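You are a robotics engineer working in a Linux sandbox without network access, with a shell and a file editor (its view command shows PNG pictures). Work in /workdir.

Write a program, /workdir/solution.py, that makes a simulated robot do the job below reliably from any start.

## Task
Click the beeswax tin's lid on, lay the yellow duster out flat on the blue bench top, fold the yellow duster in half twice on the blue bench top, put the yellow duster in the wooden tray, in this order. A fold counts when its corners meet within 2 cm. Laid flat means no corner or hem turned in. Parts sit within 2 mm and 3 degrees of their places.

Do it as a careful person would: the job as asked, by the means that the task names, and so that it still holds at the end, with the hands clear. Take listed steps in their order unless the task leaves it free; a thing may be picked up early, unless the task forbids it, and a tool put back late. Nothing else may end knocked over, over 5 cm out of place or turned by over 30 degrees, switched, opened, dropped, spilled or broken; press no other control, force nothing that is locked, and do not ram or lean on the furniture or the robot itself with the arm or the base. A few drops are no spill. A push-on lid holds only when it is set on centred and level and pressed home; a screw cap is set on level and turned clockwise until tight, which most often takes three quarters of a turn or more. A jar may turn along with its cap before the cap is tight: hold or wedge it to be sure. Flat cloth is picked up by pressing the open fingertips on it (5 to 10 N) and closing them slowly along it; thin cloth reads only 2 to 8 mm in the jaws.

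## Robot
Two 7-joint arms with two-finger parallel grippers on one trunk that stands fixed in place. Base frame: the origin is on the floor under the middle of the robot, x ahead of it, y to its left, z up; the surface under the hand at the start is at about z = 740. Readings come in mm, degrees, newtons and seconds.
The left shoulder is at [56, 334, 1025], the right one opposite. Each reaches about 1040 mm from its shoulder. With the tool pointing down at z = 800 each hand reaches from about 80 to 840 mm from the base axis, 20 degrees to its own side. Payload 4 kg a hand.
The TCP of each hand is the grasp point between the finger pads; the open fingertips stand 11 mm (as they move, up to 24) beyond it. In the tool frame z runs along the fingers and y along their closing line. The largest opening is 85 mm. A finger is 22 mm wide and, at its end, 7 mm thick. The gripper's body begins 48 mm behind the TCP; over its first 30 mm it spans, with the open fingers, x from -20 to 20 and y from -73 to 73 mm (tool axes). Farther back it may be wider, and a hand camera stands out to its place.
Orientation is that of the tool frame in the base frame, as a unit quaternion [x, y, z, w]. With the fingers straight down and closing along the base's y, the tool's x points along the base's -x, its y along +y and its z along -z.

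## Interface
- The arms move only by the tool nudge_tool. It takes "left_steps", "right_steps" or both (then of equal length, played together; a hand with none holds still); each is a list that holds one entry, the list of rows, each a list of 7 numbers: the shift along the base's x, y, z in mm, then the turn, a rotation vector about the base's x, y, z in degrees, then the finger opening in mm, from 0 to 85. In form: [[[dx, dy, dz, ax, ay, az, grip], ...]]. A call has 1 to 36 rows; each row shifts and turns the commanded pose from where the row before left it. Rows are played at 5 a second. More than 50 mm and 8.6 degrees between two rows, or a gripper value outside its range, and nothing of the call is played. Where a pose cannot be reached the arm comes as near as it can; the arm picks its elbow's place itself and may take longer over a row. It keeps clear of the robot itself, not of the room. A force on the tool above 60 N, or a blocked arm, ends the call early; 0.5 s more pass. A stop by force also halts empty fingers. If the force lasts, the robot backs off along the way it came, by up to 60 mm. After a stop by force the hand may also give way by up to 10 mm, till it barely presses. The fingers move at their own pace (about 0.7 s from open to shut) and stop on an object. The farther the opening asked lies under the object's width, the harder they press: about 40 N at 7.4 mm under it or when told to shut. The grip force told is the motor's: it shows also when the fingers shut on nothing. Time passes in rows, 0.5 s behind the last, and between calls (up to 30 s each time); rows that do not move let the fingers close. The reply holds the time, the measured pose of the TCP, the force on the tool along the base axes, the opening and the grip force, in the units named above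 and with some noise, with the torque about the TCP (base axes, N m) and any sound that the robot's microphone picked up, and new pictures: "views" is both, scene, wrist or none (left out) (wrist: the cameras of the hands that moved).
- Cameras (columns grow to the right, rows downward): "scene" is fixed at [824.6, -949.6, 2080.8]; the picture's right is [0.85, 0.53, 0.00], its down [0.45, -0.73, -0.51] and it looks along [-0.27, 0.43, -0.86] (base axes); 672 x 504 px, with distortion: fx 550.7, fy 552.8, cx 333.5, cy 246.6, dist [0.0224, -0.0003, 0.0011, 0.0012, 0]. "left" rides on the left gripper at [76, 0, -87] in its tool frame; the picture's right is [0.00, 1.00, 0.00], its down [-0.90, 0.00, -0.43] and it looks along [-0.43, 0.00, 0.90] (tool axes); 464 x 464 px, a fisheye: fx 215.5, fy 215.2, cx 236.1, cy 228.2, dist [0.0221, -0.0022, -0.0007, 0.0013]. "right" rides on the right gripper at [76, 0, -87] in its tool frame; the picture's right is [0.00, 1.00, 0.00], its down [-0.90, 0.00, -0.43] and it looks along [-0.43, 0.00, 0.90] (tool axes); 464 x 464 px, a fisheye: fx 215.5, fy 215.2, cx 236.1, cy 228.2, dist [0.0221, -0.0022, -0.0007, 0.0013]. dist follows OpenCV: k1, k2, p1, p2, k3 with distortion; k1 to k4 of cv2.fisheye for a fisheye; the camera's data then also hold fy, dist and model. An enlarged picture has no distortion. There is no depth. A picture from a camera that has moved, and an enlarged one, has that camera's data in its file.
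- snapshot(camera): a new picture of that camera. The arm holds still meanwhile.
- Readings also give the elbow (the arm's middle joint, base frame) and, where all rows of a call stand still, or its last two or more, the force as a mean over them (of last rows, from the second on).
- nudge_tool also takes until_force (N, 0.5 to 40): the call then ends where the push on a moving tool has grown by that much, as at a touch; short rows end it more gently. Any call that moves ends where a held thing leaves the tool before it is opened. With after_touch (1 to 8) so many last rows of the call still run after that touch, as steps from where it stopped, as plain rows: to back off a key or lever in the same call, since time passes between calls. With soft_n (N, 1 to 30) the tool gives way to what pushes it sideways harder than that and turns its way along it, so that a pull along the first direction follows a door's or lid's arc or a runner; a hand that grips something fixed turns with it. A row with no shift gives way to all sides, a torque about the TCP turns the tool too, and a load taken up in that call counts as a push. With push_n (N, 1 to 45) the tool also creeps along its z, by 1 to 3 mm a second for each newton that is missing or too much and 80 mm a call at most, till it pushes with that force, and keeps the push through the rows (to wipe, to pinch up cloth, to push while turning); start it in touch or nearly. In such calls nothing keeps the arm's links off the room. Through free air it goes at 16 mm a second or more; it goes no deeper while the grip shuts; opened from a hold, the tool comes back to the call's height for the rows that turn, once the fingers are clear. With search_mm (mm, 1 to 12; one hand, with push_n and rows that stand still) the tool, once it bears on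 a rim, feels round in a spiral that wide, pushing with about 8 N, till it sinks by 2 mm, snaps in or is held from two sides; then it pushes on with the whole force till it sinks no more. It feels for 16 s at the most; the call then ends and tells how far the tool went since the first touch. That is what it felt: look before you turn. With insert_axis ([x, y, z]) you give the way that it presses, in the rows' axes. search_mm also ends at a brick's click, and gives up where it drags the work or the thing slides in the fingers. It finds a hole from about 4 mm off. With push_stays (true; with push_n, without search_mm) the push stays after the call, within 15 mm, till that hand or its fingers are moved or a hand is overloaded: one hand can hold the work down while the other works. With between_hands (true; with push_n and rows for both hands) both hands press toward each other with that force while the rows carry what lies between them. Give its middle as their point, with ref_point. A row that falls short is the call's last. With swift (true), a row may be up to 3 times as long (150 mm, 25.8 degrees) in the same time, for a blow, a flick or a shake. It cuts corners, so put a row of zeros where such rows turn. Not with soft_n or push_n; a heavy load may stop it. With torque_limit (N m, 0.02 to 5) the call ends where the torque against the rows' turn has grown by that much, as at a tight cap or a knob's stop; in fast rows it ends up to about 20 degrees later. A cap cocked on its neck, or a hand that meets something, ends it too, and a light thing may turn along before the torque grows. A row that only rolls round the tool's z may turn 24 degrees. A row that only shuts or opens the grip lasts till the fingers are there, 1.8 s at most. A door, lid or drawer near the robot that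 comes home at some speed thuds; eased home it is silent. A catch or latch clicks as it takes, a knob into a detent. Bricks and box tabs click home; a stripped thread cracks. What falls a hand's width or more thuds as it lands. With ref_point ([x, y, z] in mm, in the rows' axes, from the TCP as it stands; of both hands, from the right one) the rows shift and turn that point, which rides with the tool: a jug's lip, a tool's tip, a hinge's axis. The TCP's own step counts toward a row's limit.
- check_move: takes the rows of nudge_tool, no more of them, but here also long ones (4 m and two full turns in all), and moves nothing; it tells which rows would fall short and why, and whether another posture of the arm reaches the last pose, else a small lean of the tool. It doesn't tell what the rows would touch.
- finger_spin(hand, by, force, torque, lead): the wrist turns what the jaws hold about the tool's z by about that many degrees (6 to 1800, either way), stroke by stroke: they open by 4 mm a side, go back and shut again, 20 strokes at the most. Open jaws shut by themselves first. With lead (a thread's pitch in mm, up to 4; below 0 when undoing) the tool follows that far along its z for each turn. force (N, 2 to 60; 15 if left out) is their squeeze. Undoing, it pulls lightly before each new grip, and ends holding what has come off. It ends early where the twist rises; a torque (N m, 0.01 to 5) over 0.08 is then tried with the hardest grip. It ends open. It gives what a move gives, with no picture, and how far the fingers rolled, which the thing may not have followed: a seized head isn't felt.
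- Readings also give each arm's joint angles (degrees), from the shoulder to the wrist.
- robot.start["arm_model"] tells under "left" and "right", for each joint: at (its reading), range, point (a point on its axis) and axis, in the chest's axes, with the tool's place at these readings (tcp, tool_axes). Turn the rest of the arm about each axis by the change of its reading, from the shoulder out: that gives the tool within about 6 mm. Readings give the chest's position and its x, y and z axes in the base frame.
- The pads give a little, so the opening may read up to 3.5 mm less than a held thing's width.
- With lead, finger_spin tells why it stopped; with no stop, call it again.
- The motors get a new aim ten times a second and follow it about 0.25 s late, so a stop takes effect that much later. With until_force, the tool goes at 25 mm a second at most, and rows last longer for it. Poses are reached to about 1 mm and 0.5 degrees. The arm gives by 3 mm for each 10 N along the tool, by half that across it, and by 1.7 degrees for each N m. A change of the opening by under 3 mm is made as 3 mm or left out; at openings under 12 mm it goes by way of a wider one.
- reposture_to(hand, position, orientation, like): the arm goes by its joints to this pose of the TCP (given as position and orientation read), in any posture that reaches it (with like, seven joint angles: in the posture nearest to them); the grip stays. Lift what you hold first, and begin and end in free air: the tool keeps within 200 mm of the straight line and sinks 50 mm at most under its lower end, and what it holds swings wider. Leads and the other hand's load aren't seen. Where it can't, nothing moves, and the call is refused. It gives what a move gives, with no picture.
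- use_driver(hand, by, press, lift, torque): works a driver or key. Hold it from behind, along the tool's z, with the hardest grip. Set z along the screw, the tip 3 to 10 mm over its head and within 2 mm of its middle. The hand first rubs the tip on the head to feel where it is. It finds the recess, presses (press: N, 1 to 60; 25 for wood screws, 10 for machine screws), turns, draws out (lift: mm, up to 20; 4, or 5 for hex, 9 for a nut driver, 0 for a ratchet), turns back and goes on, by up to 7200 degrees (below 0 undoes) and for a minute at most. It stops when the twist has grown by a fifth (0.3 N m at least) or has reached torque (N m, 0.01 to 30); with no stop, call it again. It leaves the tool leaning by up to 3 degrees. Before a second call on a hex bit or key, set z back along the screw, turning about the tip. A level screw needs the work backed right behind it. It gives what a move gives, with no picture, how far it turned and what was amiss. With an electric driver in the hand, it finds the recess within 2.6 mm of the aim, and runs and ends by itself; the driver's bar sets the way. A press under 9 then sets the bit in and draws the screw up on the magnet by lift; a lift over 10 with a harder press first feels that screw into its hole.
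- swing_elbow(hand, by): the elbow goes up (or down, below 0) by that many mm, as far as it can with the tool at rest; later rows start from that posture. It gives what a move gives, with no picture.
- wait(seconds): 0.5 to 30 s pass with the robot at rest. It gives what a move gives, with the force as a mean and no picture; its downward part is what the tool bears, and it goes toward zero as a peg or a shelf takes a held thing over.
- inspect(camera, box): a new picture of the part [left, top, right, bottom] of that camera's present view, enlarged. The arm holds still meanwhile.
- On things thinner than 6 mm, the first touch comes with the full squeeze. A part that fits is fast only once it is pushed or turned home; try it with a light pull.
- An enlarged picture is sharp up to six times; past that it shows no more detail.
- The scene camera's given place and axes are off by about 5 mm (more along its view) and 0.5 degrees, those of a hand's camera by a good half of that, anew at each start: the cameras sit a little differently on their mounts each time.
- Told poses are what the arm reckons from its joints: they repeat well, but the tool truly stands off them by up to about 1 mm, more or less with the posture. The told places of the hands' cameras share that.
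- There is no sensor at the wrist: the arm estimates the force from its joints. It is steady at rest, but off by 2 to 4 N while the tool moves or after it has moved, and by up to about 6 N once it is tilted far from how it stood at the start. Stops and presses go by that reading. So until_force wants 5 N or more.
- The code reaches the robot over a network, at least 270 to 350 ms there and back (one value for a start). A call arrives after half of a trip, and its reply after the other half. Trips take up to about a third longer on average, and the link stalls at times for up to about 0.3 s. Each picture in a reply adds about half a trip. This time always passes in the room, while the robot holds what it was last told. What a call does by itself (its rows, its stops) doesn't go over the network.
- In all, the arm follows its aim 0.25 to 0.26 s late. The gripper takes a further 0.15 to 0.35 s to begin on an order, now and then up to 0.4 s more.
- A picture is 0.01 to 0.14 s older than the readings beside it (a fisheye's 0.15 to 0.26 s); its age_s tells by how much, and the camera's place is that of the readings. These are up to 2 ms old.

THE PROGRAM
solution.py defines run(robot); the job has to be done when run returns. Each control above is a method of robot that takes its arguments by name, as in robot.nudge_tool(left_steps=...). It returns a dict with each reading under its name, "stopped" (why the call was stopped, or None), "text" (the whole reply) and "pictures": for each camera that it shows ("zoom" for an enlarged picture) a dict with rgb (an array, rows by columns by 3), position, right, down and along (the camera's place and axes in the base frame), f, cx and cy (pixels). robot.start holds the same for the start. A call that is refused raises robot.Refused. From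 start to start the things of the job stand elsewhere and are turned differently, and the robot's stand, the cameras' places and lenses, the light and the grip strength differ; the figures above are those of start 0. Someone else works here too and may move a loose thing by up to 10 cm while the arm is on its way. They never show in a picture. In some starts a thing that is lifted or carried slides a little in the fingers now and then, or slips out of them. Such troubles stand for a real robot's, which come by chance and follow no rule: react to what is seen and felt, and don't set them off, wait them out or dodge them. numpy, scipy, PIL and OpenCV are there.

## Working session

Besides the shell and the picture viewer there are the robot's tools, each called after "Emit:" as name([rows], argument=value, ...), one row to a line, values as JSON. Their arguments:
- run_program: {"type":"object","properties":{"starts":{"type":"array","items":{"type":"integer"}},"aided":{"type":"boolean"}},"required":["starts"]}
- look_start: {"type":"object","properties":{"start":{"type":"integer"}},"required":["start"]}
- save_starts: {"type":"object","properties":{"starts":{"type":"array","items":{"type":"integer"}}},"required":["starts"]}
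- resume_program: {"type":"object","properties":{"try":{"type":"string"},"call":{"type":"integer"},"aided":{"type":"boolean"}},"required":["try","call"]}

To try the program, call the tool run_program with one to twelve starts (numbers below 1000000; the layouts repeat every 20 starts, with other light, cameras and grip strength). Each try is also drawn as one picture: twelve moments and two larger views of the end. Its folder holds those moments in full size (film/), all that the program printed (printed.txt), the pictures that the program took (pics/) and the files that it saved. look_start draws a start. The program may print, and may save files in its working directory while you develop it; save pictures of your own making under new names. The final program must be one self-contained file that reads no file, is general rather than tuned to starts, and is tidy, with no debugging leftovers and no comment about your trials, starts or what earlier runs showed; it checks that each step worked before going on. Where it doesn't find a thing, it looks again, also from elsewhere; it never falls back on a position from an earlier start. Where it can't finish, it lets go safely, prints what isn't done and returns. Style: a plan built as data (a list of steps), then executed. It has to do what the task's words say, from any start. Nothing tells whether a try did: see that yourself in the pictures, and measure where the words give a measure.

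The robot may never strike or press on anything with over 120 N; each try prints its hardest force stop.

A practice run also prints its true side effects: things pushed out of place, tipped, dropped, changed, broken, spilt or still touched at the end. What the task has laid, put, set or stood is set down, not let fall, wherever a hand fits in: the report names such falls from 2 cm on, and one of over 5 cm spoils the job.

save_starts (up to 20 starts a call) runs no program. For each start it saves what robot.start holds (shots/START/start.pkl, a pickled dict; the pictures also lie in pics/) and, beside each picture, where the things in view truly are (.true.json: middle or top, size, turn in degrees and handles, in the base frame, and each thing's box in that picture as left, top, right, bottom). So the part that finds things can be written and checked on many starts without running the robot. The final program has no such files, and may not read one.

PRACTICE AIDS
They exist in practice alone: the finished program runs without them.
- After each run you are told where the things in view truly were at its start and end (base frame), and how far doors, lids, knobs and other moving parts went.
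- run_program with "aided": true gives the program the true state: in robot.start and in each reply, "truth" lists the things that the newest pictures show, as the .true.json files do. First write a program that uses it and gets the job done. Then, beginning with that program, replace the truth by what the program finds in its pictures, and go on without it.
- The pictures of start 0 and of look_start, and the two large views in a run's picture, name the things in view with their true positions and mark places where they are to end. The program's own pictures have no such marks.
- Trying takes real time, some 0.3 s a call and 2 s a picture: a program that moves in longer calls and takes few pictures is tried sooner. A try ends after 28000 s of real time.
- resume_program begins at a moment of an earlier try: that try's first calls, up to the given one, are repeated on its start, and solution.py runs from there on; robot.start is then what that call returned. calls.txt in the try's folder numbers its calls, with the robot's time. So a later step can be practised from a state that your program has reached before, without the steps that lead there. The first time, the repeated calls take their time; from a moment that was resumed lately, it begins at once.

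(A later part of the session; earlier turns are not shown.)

Emit:
run_program(starts=[0,1,2,3,5,6,9,12,13,16,17,19], aided=true)

```text
start 0: the program ran to its end; ended at 570 s after 278 calls; force stops 0; side effects: none; picture: runs/043_start0/film.png
truly, at the start (base frame, mm): beeswax tin middle [400.0, 65.0, 754.0], turned -149.0 degrees; beeswax lid middle [342.0, 334.0, 745.0], turned -174.0 degrees; yellow duster middle [342.0, -72.0, 762.0], its own corners [[388.0, -55.0, 741.0], [457.0, -100.0, 750.0], [348.0, -43.0, 794.0], [301.0, -14.0, 741.0]], 21% lying open; blue bench top top [528.0, -60.0, 740.0], turned -90.0 degrees; duster tray top [391.0, -471.0, 745.0], turned -87.0 degrees; pink t-shirt middle [698.0, 376.0, 776.0], its own corners (two of the hem, then the upper outer ends) [[628.0, 373.0, 746.0], [689.0, 374.0, 746.0], [728.0, 279.0, 745.0], [641.0, 456.0, 749.0]], the middle of its top edge [783.0, 377.0, 747.0], 19% lying open; wash basket middle [693.0, 370.0, 777.0], turned -90.0 degrees
truly, at the end (base frame, mm): beeswax tin middle [400.0, 65.0, 754.0], turned -149.0 degrees; beeswax lid middle [342.0, 334.0, 745.0], turned -174.0 degrees; yellow duster middle [523.0, -150.0, 743.0], its own corners [[366.0, -302.0, 744.0], [670.0, -257.0, 767.0], [671.0, -128.0, 743.0], [358.0, -90.0, 745.0]], 74% lying open; blue bench top top [528.0, -60.0, 740.0], turned -90.0 degrees; duster tray top [391.0, -471.0, 745.0], turned -87.0 degrees; wooden tray middle [391.0, -471.0, 755.0], turned -87.0 degrees; folded pink t-shirt middle [655.0, -484.0, 771.0], turned -89.0 degrees; folded pink t-shirt middle [665.0, -480.0, 750.0], turned -91.0 degrees
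lay the duster out flat: the pinch did not take the cloth well
CAP

start 1: the program ran to its end; ended at 590 s after 296 calls; force stops 0; side effects: none; picture: runs/043_start1/film.png
truly, at the start (base frame, mm): beeswax tin middle [406.0, 381.0, 754.0], turned -22.0 degrees; beeswax lid middle [425.0, 507.0, 745.0], turned -43.0 degrees; yellow duster middle [431.0, -94.0, 761.0], its own corners [[470.0, -41.0, 741.0], [548.0, -124.0, 747.0], [393.0, -53.0, 784.0], [352.0, -20.0, 741.0]], 22% lying open; blue bench top top [628.0, -10.0, 740.0], turned -90.0 degrees; duster tray top [483.0, -326.0, 745.0], turned -95.0 degrees
truly, at the end (base frame, mm): beeswax tin middle [406.0, 381.0, 754.0], turned -22.0 degrees; beeswax lid middle [425.0, 507.0, 745.0], turned -43.0 degrees; yellow duster middle [519.0, -35.0, 746.0], its own corners [[449.0, 39.0, 741.0], [459.0, 45.0, 743.0], [469.0, 84.0, 743.0], [466.0, 64.0, 744.0]], 28% lying open; blue bench top top [628.0, -10.0, 740.0], turned -90.0 degrees; duster tray top [474.0, -407.0, 745.0], turned -96.0 degrees; wooden tray middle [474.0, -407.0, 755.0], turned -96.0 degrees
CAP

start 2: the program ran to its end; ended at 578 s after 285 calls; force stops 0; side effects: none; picture: runs/043_start2/film.png
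truly, at the start (base frame, mm): beeswax tin middle [595.0, 121.0, 754.0], turned 83.0 degrees; beeswax lid middle [478.0, 414.0, 745.0], turned -96.0 degrees; yellow duster middle [505.0, -71.0, 763.0], its own corners [[553.0, -32.0, 741.0], [623.0, -86.0, 752.0], [476.0, -38.0, 794.0], [430.0, 15.0, 741.0]], 21% lying open; blue bench top top [678.0, -60.0, 740.0], turned -90.0 degrees; duster tray top [531.0, -470.0, 745.0], turned -96.0 degrees
truly, at the end (base frame, mm): beeswax tin middle [595.0, 121.0, 754.0], turned 83.0 degrees; beeswax lid middle [478.0, 414.0, 745.0], turned -96.0 degrees; yellow duster middle [486.0, -118.0, 734.0], its own corners [[370.0, 46.0, 676.0], [642.0, 44.0, 754.0], [644.0, -284.0, 742.0], [383.0, -278.0, 678.0]], 85% lying open; blue bench top top [678.0, -60.0, 740.0], turned -90.0 degrees; duster tray top [531.0, -470.0, 745.0], turned -96.0 degrees; wooden tray middle [531.0, -470.0, 755.0], turned -96.0 degrees
fold the duster in half: the pinch did not take the cloth well
CAP

start 3: the program ran to its end; ended at 1564 s after 1035 calls; force stops 0; side effects: duster on the floor; picture: runs/043_start3/film.png
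truly, at the start (base frame, mm): beeswax tin middle [380.0, 350.0, 754.0], turned -36.0 degrees; beeswax lid middle [357.0, 452.0, 745.0], turned -20.0 degrees; yellow duster middle [407.0, -17.0, 760.0], its own corners [[459.0, 17.0, 741.0], [531.0, -26.0, 748.0], [340.0, 8.0, 783.0], [308.0, 40.0, 741.0]], 22% lying open; blue bench top top [578.0, -10.0, 740.0], turned -90.0 degrees; duster tray top [427.0, -437.0, 745.0], turned -91.0 degrees
truly, at the end (base frame, mm): beeswax tin middle [380.0, 350.0, 754.0], turned -36.0 degrees; beeswax lid middle [357.0, 452.0, 745.0], turned -20.0 degrees; yellow duster middle [252.0, 17.0, 24.0], its own corners [[129.0, -75.0, 69.0], [312.0, 165.0, 17.0], [279.0, 163.0, 1.0], [265.0, -153.0, 1.0]], 30% lying open; blue bench top top [578.0, -10.0, 740.0], turned -90.0 degrees; duster tray top [427.0, -437.0, 745.0], turned -91.0 degrees; wooden tray middle [427.0, -437.0, 755.0], turned -91.0 degrees; folded pink t-shirt middle [705.0, -435.0, 771.0], turned -89.0 degrees; folded pink t-shirt middle [715.0, -431.0, 750.0], turned -91.0 degrees; pink t-shirt middle [748.0, 425.0, 776.0], its own corners (two of the hem, then the upper outer ends) [[678.0, 423.0, 746.0], [739.0, 424.0, 746.0], [778.0, 329.0, 745.0], [691.0, 506.0, 749.0]], the middle of its top edge [833.0, 427.0, 747.0], 19% lying open
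een
lay the duster out flat: the duster is nowhere to be seen
lay the duster out flat: the duster is nowhere to be seen
lay the duster out flat: the duster is nowhere to be seen
lay the duster out flat: the duster is nowhere to be seen
lay the duster out flat: the duster is nowhere to be seen
lay the duster out flat: the duster is nowhere to be seen
lay the duster out flat: the duster is nowhere to be seen
lay the duster out flat: the duster is nowhere to be seen
lay the duster out flat: the duster is nowhere to be seen
lay the duster out flat: the duster is nowhere to be seen
lay the duster out flat: the duster is nowhere to be seen
lay the duster out flat: the duster is nowhere to be seen
lay the duster out flat: the duster is nowhere to be seen
lay the duster out flat: the duster is nowhere to be seen
lay the duster out flat: the duster is nowhere to be seen
lay the duster out flat: the duster is nowhere to be seen
lay the duster out flat: the duster is nowhere to be seen
lay the duster out flat: the duster is nowhere to be seen
lay the duster out flat: the duster is nowhere to be seen
lay the duster out flat: the duster is nowhere to be seen
lay the duster out flat: the duster is nowhere to be seen
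lay the duster out flat: the duster is nowhere to be seen
lay the duster out flat: the duster is nowhere to be seen
lay the duster out flat: the duster is nowhere to be seen
lay the duster out flat: the duster is nowhere to be seen
lay the duster out flat: the duster is nowhere to be seen
lay the duster out flat: the duster is nowhere to be seen
lay the duster out flat: the duster is nowhere to be seen
lay the duster out flat: the duster is nowhere to be seen
lay the duster out flat: the duster is nowhere to be seen
lay the duster out flat: the duster is nowhere to be seen
lay the duster out flat: the duster is nowhere to be seen
lay the duster out flat: the duster is nowhere to be seen
lay the duster out flat: the duster is nowhere to be seen
lay the duster out flat: the duster is nowhere to be seen
lay the duster out flat: the duster is nowhere to be seen
lay the duster out flat: the duster is nowhere to be seen
lay the duster out flat: the duster is nowhere to be seen
lay the duster out flat: the duster is nowhere to be seen
lay the duster out flat: the duster is nowhere to be seen
lay the duster out flat: the duster is nowhere to be seen
Not done: lay the duster out flat; fold the duster in half; fold the duster in half again; put the duster in the tray

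start 5: the program ran to its end; ended at 1704 s after 1034 calls; force stops 0; side effects: duster on the floor; picture: runs/043_start5/film.png
truly, at the start (base frame, mm): beeswax tin middle [448.0, 374.0, 754.0], turned 67.0 degrees; beeswax lid middle [430.0, 583.0, 745.0], turned 178.0 degrees; yellow duster middle [398.0, -13.0, 760.0], its own corners [[438.0, 36.0, 741.0], [511.0, -43.0, 741.0], [371.0, 24.0, 782.0], [320.0, 69.0, 710.0]], 22% lying open; blue bench top top [628.0, 40.0, 740.0], turned -90.0 degrees; duster tray top [489.0, -358.0, 745.0], turned -94.0 degrees; pink t-shirt middle [798.0, 476.0, 776.0], its own corners (two of the hem, then the upper outer ends) [[728.0, 473.0, 746.0], [789.0, 474.0, 746.0], [828.0, 379.0, 745.0], [741.0, 556.0, 749.0]], the middle of its top edge [883.0, 477.0, 747.0], 19% lying open; wash basket middle [793.0, 470.0, 777.0], turned -90.0 degrees
truly, at the end (base frame, mm): beeswax tin middle [448.0, 374.0, 754.0], turned 67.0 degrees; beeswax lid middle [430.0, 583.0, 745.0], turned 178.0 degrees; yellow duster middle [316.0, 9.0, 14.0], its own corners [[330.0, 71.0, 3.0], [388.0, -112.0, 17.0], [379.0, 154.0, 14.0], [189.0, 124.0, 12.0]], 33% lying open; blue bench top top [628.0, 40.0, 740.0], turned -90.0 degrees; duster tray top [489.0, -358.0, 745.0], turned -94.0 degrees; wooden tray middle [489.0, -358.0, 755.0], turned -94.0 degrees
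een
lay the duster out flat: the duster is nowhere to be seen
lay the duster out flat: the duster is nowhere to be seen
lay the duster out flat: the duster is nowhere to be seen
lay the duster out flat: the duster is nowhere to be seen
lay the duster out flat: the duster is nowhere to be seen
lay the duster out flat: the duster is nowhere to be seen
lay the duster out flat: the duster is nowhere to be seen
lay the duster out flat: the duster is nowhere to be seen
lay the duster out flat: the duster is nowhere to be seen
lay the duster out flat: the duster is nowhere to be seen
lay the duster out flat: the duster is nowhere to be seen
lay the duster out flat: the duster is nowhere to be seen
lay the duster out flat: the duster is nowhere to be seen
lay the duster out flat: the duster is nowhere to be seen
lay the duster out flat: the duster is nowhere to be seen
lay the duster out flat: the duster is nowhere to be seen
lay the duster out flat: the duster is nowhere to be seen
lay the duster out flat: the duster is nowhere to be seen
lay the duster out flat: the duster is nowhere to be seen
lay the duster out flat: the duster is nowhere to be seen
lay the duster out flat: the duster is nowhere to be seen
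lay the duster out flat: the duster is nowhere to be seen
lay the duster out flat: the duster is nowhere to be seen
lay the duster out flat: the duster is nowhere to be seen
lay the duster out flat: the duster is nowhere to be seen
lay the duster out flat: the duster is nowhere to be seen
lay the duster out flat: the duster is nowhere to be seen
lay the duster out flat: the duster is nowhere to be seen
lay the duster out flat: the duster is nowhere to be seen
lay the duster out flat: the duster is nowhere to be seen
lay the duster out flat: the duster is nowhere to be seen
lay the duster out flat: the duster is nowhere to be seen
lay the duster out flat: the duster is nowhere to be seen
lay the duster out flat: the duster is nowhere to be seen
lay the duster out flat: the duster is nowhere to be seen
lay the duster out flat: the duster is nowhere to be seen
lay the duster out flat: the duster is nowhere to be seen
lay the duster out flat: the duster is nowhere to be seen
lay the duster out flat: the duster is nowhere to be seen
lay the duster out flat: the duster is nowhere to be seen
lay the duster out flat: the duster is nowhere to be seen
Not done: lay the duster out flat; fold the duster in half; fold the duster in half again; put the duster in the tray

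start 6: the program ran to its end; ended at 1583 s after 1025 calls; force stops 0; side effects: duster on the floor; picture: runs/043_start6/film.png
truly, at the start (base frame, mm): beeswax tin middle [473.0, 363.0, 754.0], turned -121.0 degrees; beeswax lid middle [441.0, 494.0, 745.0], turned 70.0 degrees; yellow duster middle [495.0, -76.0, 761.0], its own corners [[550.0, -58.0, 741.0], [607.0, -109.0, 741.0], [477.0, -41.0, 789.0], [414.0, 11.0, 741.0]], 23% lying open; blue bench top top [678.0, -10.0, 740.0], turned -90.0 degrees; duster tray top [523.0, -404.0, 745.0], turned -95.0 degrees
truly, at the end (base frame, mm): beeswax tin middle [473.0, 363.0, 754.0], turned -121.0 degrees; beeswax lid middle [441.0, 494.0, 745.0], turned 70.0 degrees; yellow duster middle [362.0, -14.0, 10.0], its own corners [[294.0, 83.0, 1.0], [307.0, 109.0, 1.0], [296.0, -197.0, 1.0], [460.0, -120.0, 10.0]], 40% lying open; blue bench top top [678.0, -10.0, 740.0], turned -90.0 degrees; duster tray top [523.0, -404.0, 745.0], turned -95.0 degrees; wooden tray middle [523.0, -404.0, 755.0], turned -95.0 degrees
een
lay the duster out flat: the duster is nowhere to be seen
lay the duster out flat: the duster is nowhere to be seen
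lay the duster out flat: the duster is nowhere to be seen
lay the duster out flat: the duster is nowhere to be seen
lay the duster out flat: the duster is nowhere to be seen
lay the duster out flat: the duster is nowhere to be seen
lay the duster out flat: the duster is nowhere to be seen
lay the duster out flat: the duster is nowhere to be seen
lay the duster out flat: the duster is nowhere to be seen
lay the duster out flat: the duster is nowhere to be seen
lay the duster out flat: the duster is nowhere to be seen
lay the duster out flat: the duster is nowhere to be seen
lay the duster out flat: the duster is nowhere to be seen
lay the duster out flat: the duster is nowhere to be seen
lay the duster out flat: the duster is nowhere to be seen
lay the duster out flat: the duster is nowhere to be seen
lay the duster out flat: the duster is nowhere to be seen
lay the duster out flat: the duster is nowhere to be seen
lay the duster out flat: the duster is nowhere to be seen
lay the duster out flat: the duster is nowhere to be seen
lay the duster out flat: the duster is nowhere to be seen
lay the duster out flat: the duster is nowhere to be seen
lay the duster out flat: the duster is nowhere to be seen
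lay the duster out flat: the duster is nowhere to be seen
lay the duster out flat: the duster is nowhere to be seen
lay the duster out flat: the duster is nowhere to be seen
lay the duster out flat: the duster is nowhere to be seen
lay the duster out flat: the duster is nowhere to be seen
lay the duster out flat: the duster is nowhere to be seen
lay the duster out flat: the duster is nowhere to be seen
lay the duster out flat: the duster is nowhere to be seen
lay the duster out flat: the duster is nowhere to be seen
lay the duster out flat: the duster is nowhere to be seen
lay the duster out flat: the duster is nowhere to be seen
lay the duster out flat: the duster is nowhere to be seen
lay the duster out flat: the duster is nowhere to be seen
lay the duster out flat: the duster is nowhere to be seen
lay the duster out flat: the duster is nowhere to be seen
lay the duster out flat: the duster is nowhere to be seen
lay the duster out flat: the duster is nowhere to be seen
lay the duster out flat: the duster is nowhere to be seen
Not done: lay the duster out flat; fold the duster in half; fold the duster in half again; put the duster in the tray

start 9: the program ran to its end; ended at 622 s after 326 calls; force stops 0; side effects: none; picture: runs/043_start9/film.png
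truly, at the start (base frame, mm): beeswax tin middle [446.0, 88.0, 754.0], turned -104.0 degrees; beeswax lid middle [411.0, 249.0, 745.0], turned -35.0 degrees; yellow duster middle [440.0, -221.0, 761.0], its own corners [[475.0, -160.0, 741.0], [558.0, -252.0, 744.0], [412.0, -189.0, 799.0], [359.0, -136.0, 741.0]], 21% lying open; blue bench top top [628.0, -160.0, 740.0], turned -90.0 degrees; duster tray top [477.0, -574.0, 745.0], turned -84.0 degrees
truly, at the end (base frame, mm): beeswax tin middle [446.0, 88.0, 754.0], turned -104.0 degrees; beeswax lid middle [411.0, 249.0, 745.0], turned -35.0 degrees; yellow duster middle [441.0, -290.0, 746.0], its own corners [[355.0, -250.0, 741.0], [362.0, -236.0, 741.0], [345.0, -206.0, 741.0], [345.0, -236.0, 741.0]], 28% lying open; blue bench top top [628.0, -160.0, 740.0], turned -90.0 degrees; duster tray top [477.0, -574.0, 745.0], turned -84.0 degrees; wooden tray middle [477.0, -574.0, 755.0], turned -84.0 degrees
lay the duster out flat: the pinch did not take the cloth well
CAP

start 12: the program ran to its end; ended at 1900 s after 1143 calls; force stops 0; side effects: duster on the floor; picture: runs/043_start12/film.png
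truly, at the start (base frame, mm): beeswax tin middle [461.0, 304.0, 754.0], turned -93.0 degrees; beeswax lid middle [405.0, 452.0, 745.0], turned -135.0 degrees; yellow duster middle [412.0, -126.0, 759.0], its own corners [[443.0, -82.0, 741.0], [530.0, -141.0, 751.0], [385.0, -83.0, 780.0], [327.0, -26.0, 742.0]], 23% lying open; blue bench top top [628.0, -60.0, 740.0], turned -90.0 degrees; duster tray top [485.0, -452.0, 745.0], turned -89.0 degrees; pink t-shirt middle [798.0, 375.0, 776.0], its own corners (two of the hem, then the upper outer ends) [[728.0, 373.0, 746.0], [789.0, 374.0, 746.0], [828.0, 279.0, 745.0], [741.0, 456.0, 749.0]], the middle of its top edge [883.0, 377.0, 747.0], 19% lying open; wash basket middle [793.0, 370.0, 777.0], turned -90.0 degrees
truly, at the end (base frame, mm): beeswax tin middle [461.0, 304.0, 754.0], turned -93.0 degrees; beeswax lid middle [405.0, 452.0, 745.0], turned -135.0 degrees; yellow duster middle [323.0, -96.0, 12.0], its own corners [[431.0, -106.0, 1.0], [306.0, -224.0, 7.0], [418.0, -129.0, 1.0], [338.0, 85.0, 25.0]], 32% lying open; blue bench top top [628.0, -60.0, 740.0], turned -90.0 degrees; duster tray top [485.0, -452.0, 745.0], turned -89.0 degrees; wooden tray middle [485.0, -452.0, 755.0], turned -89.0 degrees
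een
lay the duster out flat: the duster is nowhere to be seen
lay the duster out flat: the duster is nowhere to be seen
lay the duster out flat: the duster is nowhere to be seen
lay the duster out flat: the duster is nowhere to be seen
lay the duster out flat: the duster is nowhere to be seen
lay the duster out flat: the duster is nowhere to be seen
lay the duster out flat: the duster is nowhere to be seen
lay the duster out flat: the duster is nowhere to be seen
lay the duster out flat: the duster is nowhere to be seen
lay the duster out flat: the duster is nowhere to be seen
lay the duster out flat: the duster is nowhere to be seen
lay the duster out flat: the duster is nowhere to be seen
lay the duster out flat: the duster is nowhere to be seen
lay the duster out flat: the duster is nowhere to be seen
lay the duster out flat: the duster is nowhere to be seen
lay the duster out flat: the duster is nowhere to be seen
lay the duster out flat: the duster is nowhere to be seen
lay the duster out flat: the duster is nowhere to be seen
lay the duster out flat: the duster is nowhere to be seen
lay the duster out flat: the duster is nowhere to be seen
lay the duster out flat: the duster is nowhere to be seen
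lay the duster out flat: the duster is nowhere to be seen
lay the duster out flat: the duster is nowhere to be seen
lay the duster out flat: the duster is nowhere to be seen
lay the duster out flat: the duster is nowhere to be seen
lay the duster out flat: the duster is nowhere to be seen
lay the duster out flat: the duster is nowhere to be seen
lay the duster out flat: the duster is nowhere to be seen
lay the duster out flat: the duster is nowhere to be seen
lay the duster out flat: the duster is nowhere to be seen
lay the duster out flat: the duster is nowhere to be seen
lay the duster out flat: the duster is nowhere to be seen
lay the duster out flat: the duster is nowhere to be seen
lay the duster out flat: the duster is nowhere to be seen
lay the duster out flat: the duster is nowhere to be seen
lay the duster out flat: the duster is nowhere to be seen
lay the duster out flat: the duster is nowhere to be seen
lay the duster out flat: the duster is nowhere to be seen
lay the duster out flat: the duster is nowhere to be seen
lay the duster out flat: the duster is nowhere to be seen
lay the duster out flat: the duster is nowhere to be seen
Not done: lay the duster out flat; fold the duster in half; fold the duster in half again; put the duster in the tray

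start 13: the program ran to its end; ended at 564 s after 284 calls; force stops 0; side effects: none; picture: runs/043_start13/film.png
truly, at the start (base frame, mm): beeswax tin middle [530.0, 389.0, 754.0], turned 95.0 degrees; beeswax lid middle [590.0, 219.0, 745.0], turned 104.0 degrees; yellow duster middle [545.0, -94.0, 764.0], its own corners [[579.0, -31.0, 741.0], [656.0, -115.0, 741.0], [534.0, -68.0, 801.0], [489.0, -5.0, 743.0]], 20% lying open; blue bench top top [728.0, -10.0, 740.0], turned -90.0 degrees; duster tray top [575.0, -466.0, 745.0], turned -87.0 degrees
truly, at the end (base frame, mm): beeswax tin middle [530.0, 389.0, 754.0], turned 95.0 degrees; beeswax lid middle [590.0, 219.0, 745.0], turned 104.0 degrees; yellow duster middle [619.0, -44.0, 741.0], its own corners [[791.0, 119.0, 742.0], [766.0, -212.0, 741.0], [448.0, -208.0, 741.0], [456.0, 124.0, 748.0]], 100% lying open; blue bench top top [728.0, -10.0, 740.0], turned -90.0 degrees; duster tray top [575.0, -466.0, 745.0], turned -87.0 degrees; wooden tray middle [575.0, -466.0, 755.0], turned -87.0 degrees
lay the duster out flat: the pinch did not take the cloth well
lay the duster out flat: the pinch did not take the cloth well
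CAP

start 16: the program ran to its end; ended at 362 s after 200 calls; force stops 0; side effects: none; picture: runs/043_start16/film.png
truly, at the start (base frame, mm): beeswax tin middle [340.0, 213.0, 754.0], turned 160.0 degrees; beeswax lid middle [312.0, 500.0, 745.0], turned -87.0 degrees; yellow duster middle [403.0, -27.0, 762.0], its own corners [[433.0, 21.0, 741.0], [518.0, -45.0, 750.0], [385.0, -5.0, 790.0], [314.0, 52.0, 741.0]], 21% lying open; blue bench top top [578.0, -10.0, 740.0], turned -90.0 degrees; duster tray top [445.0, -406.0, 745.0], turned -87.0 degrees; pink t-shirt middle [748.0, 425.0, 776.0], its own corners (two of the hem, then the upper outer ends) [[678.0, 423.0, 746.0], [739.0, 424.0, 746.0], [778.0, 329.0, 745.0], [691.0, 506.0, 749.0]], the middle of its top edge [833.0, 427.0, 747.0], 19% lying open; wash basket middle [743.0, 420.0, 777.0], turned -90.0 degrees
truly, at the end (base frame, mm): beeswax tin middle [340.0, 213.0, 754.0], turned 160.0 degrees; beeswax lid middle [312.0, 500.0, 745.0], turned -87.0 degrees; yellow duster middle [451.0, -446.0, 754.0], its own corners [[372.0, -387.0, 741.0], [364.0, -375.0, 741.0], [361.0, -392.0, 747.0], [371.0, -396.0, 741.0]], 22% lying open; blue bench top top [578.0, -10.0, 740.0], turned -90.0 degrees; duster tray top [462.0, -594.0, 745.0], turned -85.0 degrees; wooden tray middle [462.0, -594.0, 755.0], turned -85.0 degrees; folded pink t-shirt middle [705.0, -435.0, 771.0], turned -89.0 degrees; folded pink t-shirt middle [715.0, -431.0, 750.0], turned -91.0 degrees; pink t-shirt middle [748.0, 425.0, 776.0], its own corners (two of the hem, then the upper outer ends) [[678.0, 423.0, 746.0], [739.0, 424.0, 746.0], [778.0, 329.0, 745.0], [691.0, 506.0, 749.0]],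 the middle of its top edge [833.0, 427.0, 747.0], 19% lying open
put the duster in the tray: the tray is nowhere to be seen
put the duster in the tray: the tray is nowhere to be seen
put the duster in the tray: the tray is nowhere to be seen
put the duster in the tray: the tray is nowhere to be seen
put the duster in the tray: the tray is nowhere to be seen
Not done: put the duster in the tray

start 17: the program ran to its end; ended at 1728 s after 1097 calls; force stops 0; side effects: duster on the floor; picture: runs/043_start17/film.png
truly, at the start (base frame, mm): beeswax tin middle [535.0, 255.0, 754.0], turned -10.0 degrees; beeswax lid middle [397.0, 354.0, 745.0], turned -8.0 degrees; yellow duster middle [372.0, 15.0, 763.0], its own corners [[417.0, 42.0, 741.0], [484.0, -14.0, 747.0], [356.0, 56.0, 796.0], [294.0, 86.0, 741.0]], 21% lying open; blue bench top top [578.0, -10.0, 740.0], turned -90.0 degrees; duster tray top [438.0, -425.0, 745.0], turned -96.0 degrees; pink t-shirt middle [748.0, 426.0, 776.0], its own corners (two of the hem, then the upper outer ends) [[678.0, 423.0, 746.0], [739.0, 424.0, 746.0], [778.0, 329.0, 745.0], [691.0, 506.0, 749.0]], the middle of its top edge [833.0, 427.0, 747.0], 19% lying open; wash basket middle [743.0, 420.0, 777.0], turned -90.0 degrees
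truly, at the end (base frame, mm): beeswax tin middle [535.0, 255.0, 754.0], turned -10.0 degrees; beeswax lid middle [397.0, 354.0, 745.0], turned -8.0 degrees; yellow duster middle [272.0, -153.0, 12.0], its own corners [[267.0, 66.0, 1.0], [179.0, -161.0, 33.0], [295.0, -358.0, 1.0], [339.0, -184.0, 2.0]], 32% lying open; blue bench top top [578.0, -10.0, 740.0], turned -90.0 degrees; duster tray top [438.0, -425.0, 745.0], turned -96.0 degrees; wooden tray middle [438.0, -425.0, 755.0], turned -96.0 degrees; folded pink t-shirt middle [705.0, -434.0, 771.0], turned -89.0 degrees; folded pink t-shirt middle [715.0, -430.0, 750.0], turned -91.0 degrees; pink t-shirt middle [748.0, 426.0, 776.0], its own corners (two of the hem, then the upper outer ends) [[678.0, 423.0, 746.0], [739.0, 424.0, 746.0], [778.0, 329.0, 745.0], [691.0, 506.0, 749.0]], the middle of its top edge [833.0, 427.0, 747.0], 19% lying open
een
lay the duster out flat: the duster is nowhere to be seen
lay the duster out flat: the duster is nowhere to be seen
lay the duster out flat: the duster is nowhere to be seen
lay the duster out flat: the duster is nowhere to be seen
lay the duster out flat: the duster is nowhere to be seen
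lay the duster out flat: the duster is nowhere to be seen
lay the duster out flat: the duster is nowhere to be seen
lay the duster out flat: the duster is nowhere to be seen
lay the duster out flat: the duster is nowhere to be seen
lay the duster out flat: the duster is nowhere to be seen
lay the duster out flat: the duster is nowhere to be seen
lay the duster out flat: the duster is nowhere to be seen
lay the duster out flat: the duster is nowhere to be seen
lay the duster out flat: the duster is nowhere to be seen
lay the duster out flat: the duster is nowhere to be seen
lay the duster out flat: the duster is nowhere to be seen
lay the duster out flat: the duster is nowhere to be seen
lay the duster out flat: the duster is nowhere to be seen
lay the duster out flat: the duster is nowhere to be seen
lay the duster out flat: the duster is nowhere to be seen
lay the duster out flat: the duster is nowhere to be seen
lay the duster out flat: the duster is nowhere to be seen
lay the duster out flat: the duster is nowhere to be seen
lay the duster out flat: the duster is nowhere to be seen
lay the duster out flat: the duster is nowhere to be seen
lay the duster out flat: the duster is nowhere to be seen
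lay the duster out flat: the duster is nowhere to be seen
lay the duster out flat: the duster is nowhere to be seen
lay the duster out flat: the duster is nowhere to be seen
lay the duster out flat: the duster is nowhere to be seen
lay the duster out flat: the duster is nowhere to be seen
lay the duster out flat: the duster is nowhere to be seen
lay the duster out flat: the duster is nowhere to be seen
lay the duster out flat: the duster is nowhere to be seen
lay the duster out flat: the duster is nowhere to be seen
lay the duster out flat: the duster is nowhere to be seen
lay the duster out flat: the duster is nowhere to be seen
lay the duster out flat: the duster is nowhere to be seen
lay the duster out flat: the duster is nowhere to be seen
lay the duster out flat: the duster is nowhere to be seen
lay the duster out flat: the duster is nowhere to be seen
Not done: lay the duster out flat; fold the duster in half; fold the duster in half again; put the duster in the tray

start 19: the program ran to its end; ended at 570 s after 296 calls; force stops 0; side effects: none; picture: runs/043_start19/film.png
truly, at the start (base frame, mm): beeswax tin middle [532.0, 132.0, 754.0], turned -60.0 degrees; beeswax lid middle [500.0, 338.0, 745.0], turned 3.0 degrees; yellow duster middle [554.0, -115.0, 760.0], its own corners [[596.0, -47.0, 741.0], [672.0, -145.0, 741.0], [540.0, -84.0, 791.0], [520.0, -50.0, 741.0]], 21% lying open; blue bench top top [728.0, -60.0, 740.0], turned -90.0 degrees; duster tray top [587.0, -475.0, 745.0], turned -97.0 degrees
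truly, at the end (base frame, mm): beeswax tin middle [532.0, 132.0, 754.0], turned -60.0 degrees; beeswax lid middle [500.0, 338.0, 745.0], turned 3.0 degrees; yellow duster middle [640.0, -138.0, 743.0], its own corners [[802.0, 12.0, 741.0], [480.0, 13.0, 751.0], [478.0, -191.0, 743.0], [731.0, -292.0, 750.0]], 77% lying open; blue bench top top [728.0, -60.0, 740.0], turned -90.0 degrees; duster tray top [587.0, -475.0, 745.0], turned -97.0 degrees; wooden tray middle [587.0, -475.0, 755.0], turned -97.0 degrees
fold the duster in half: the pinch did not take the cloth well
lay the duster out flat: the pinch did not take the cloth well
CAP
```

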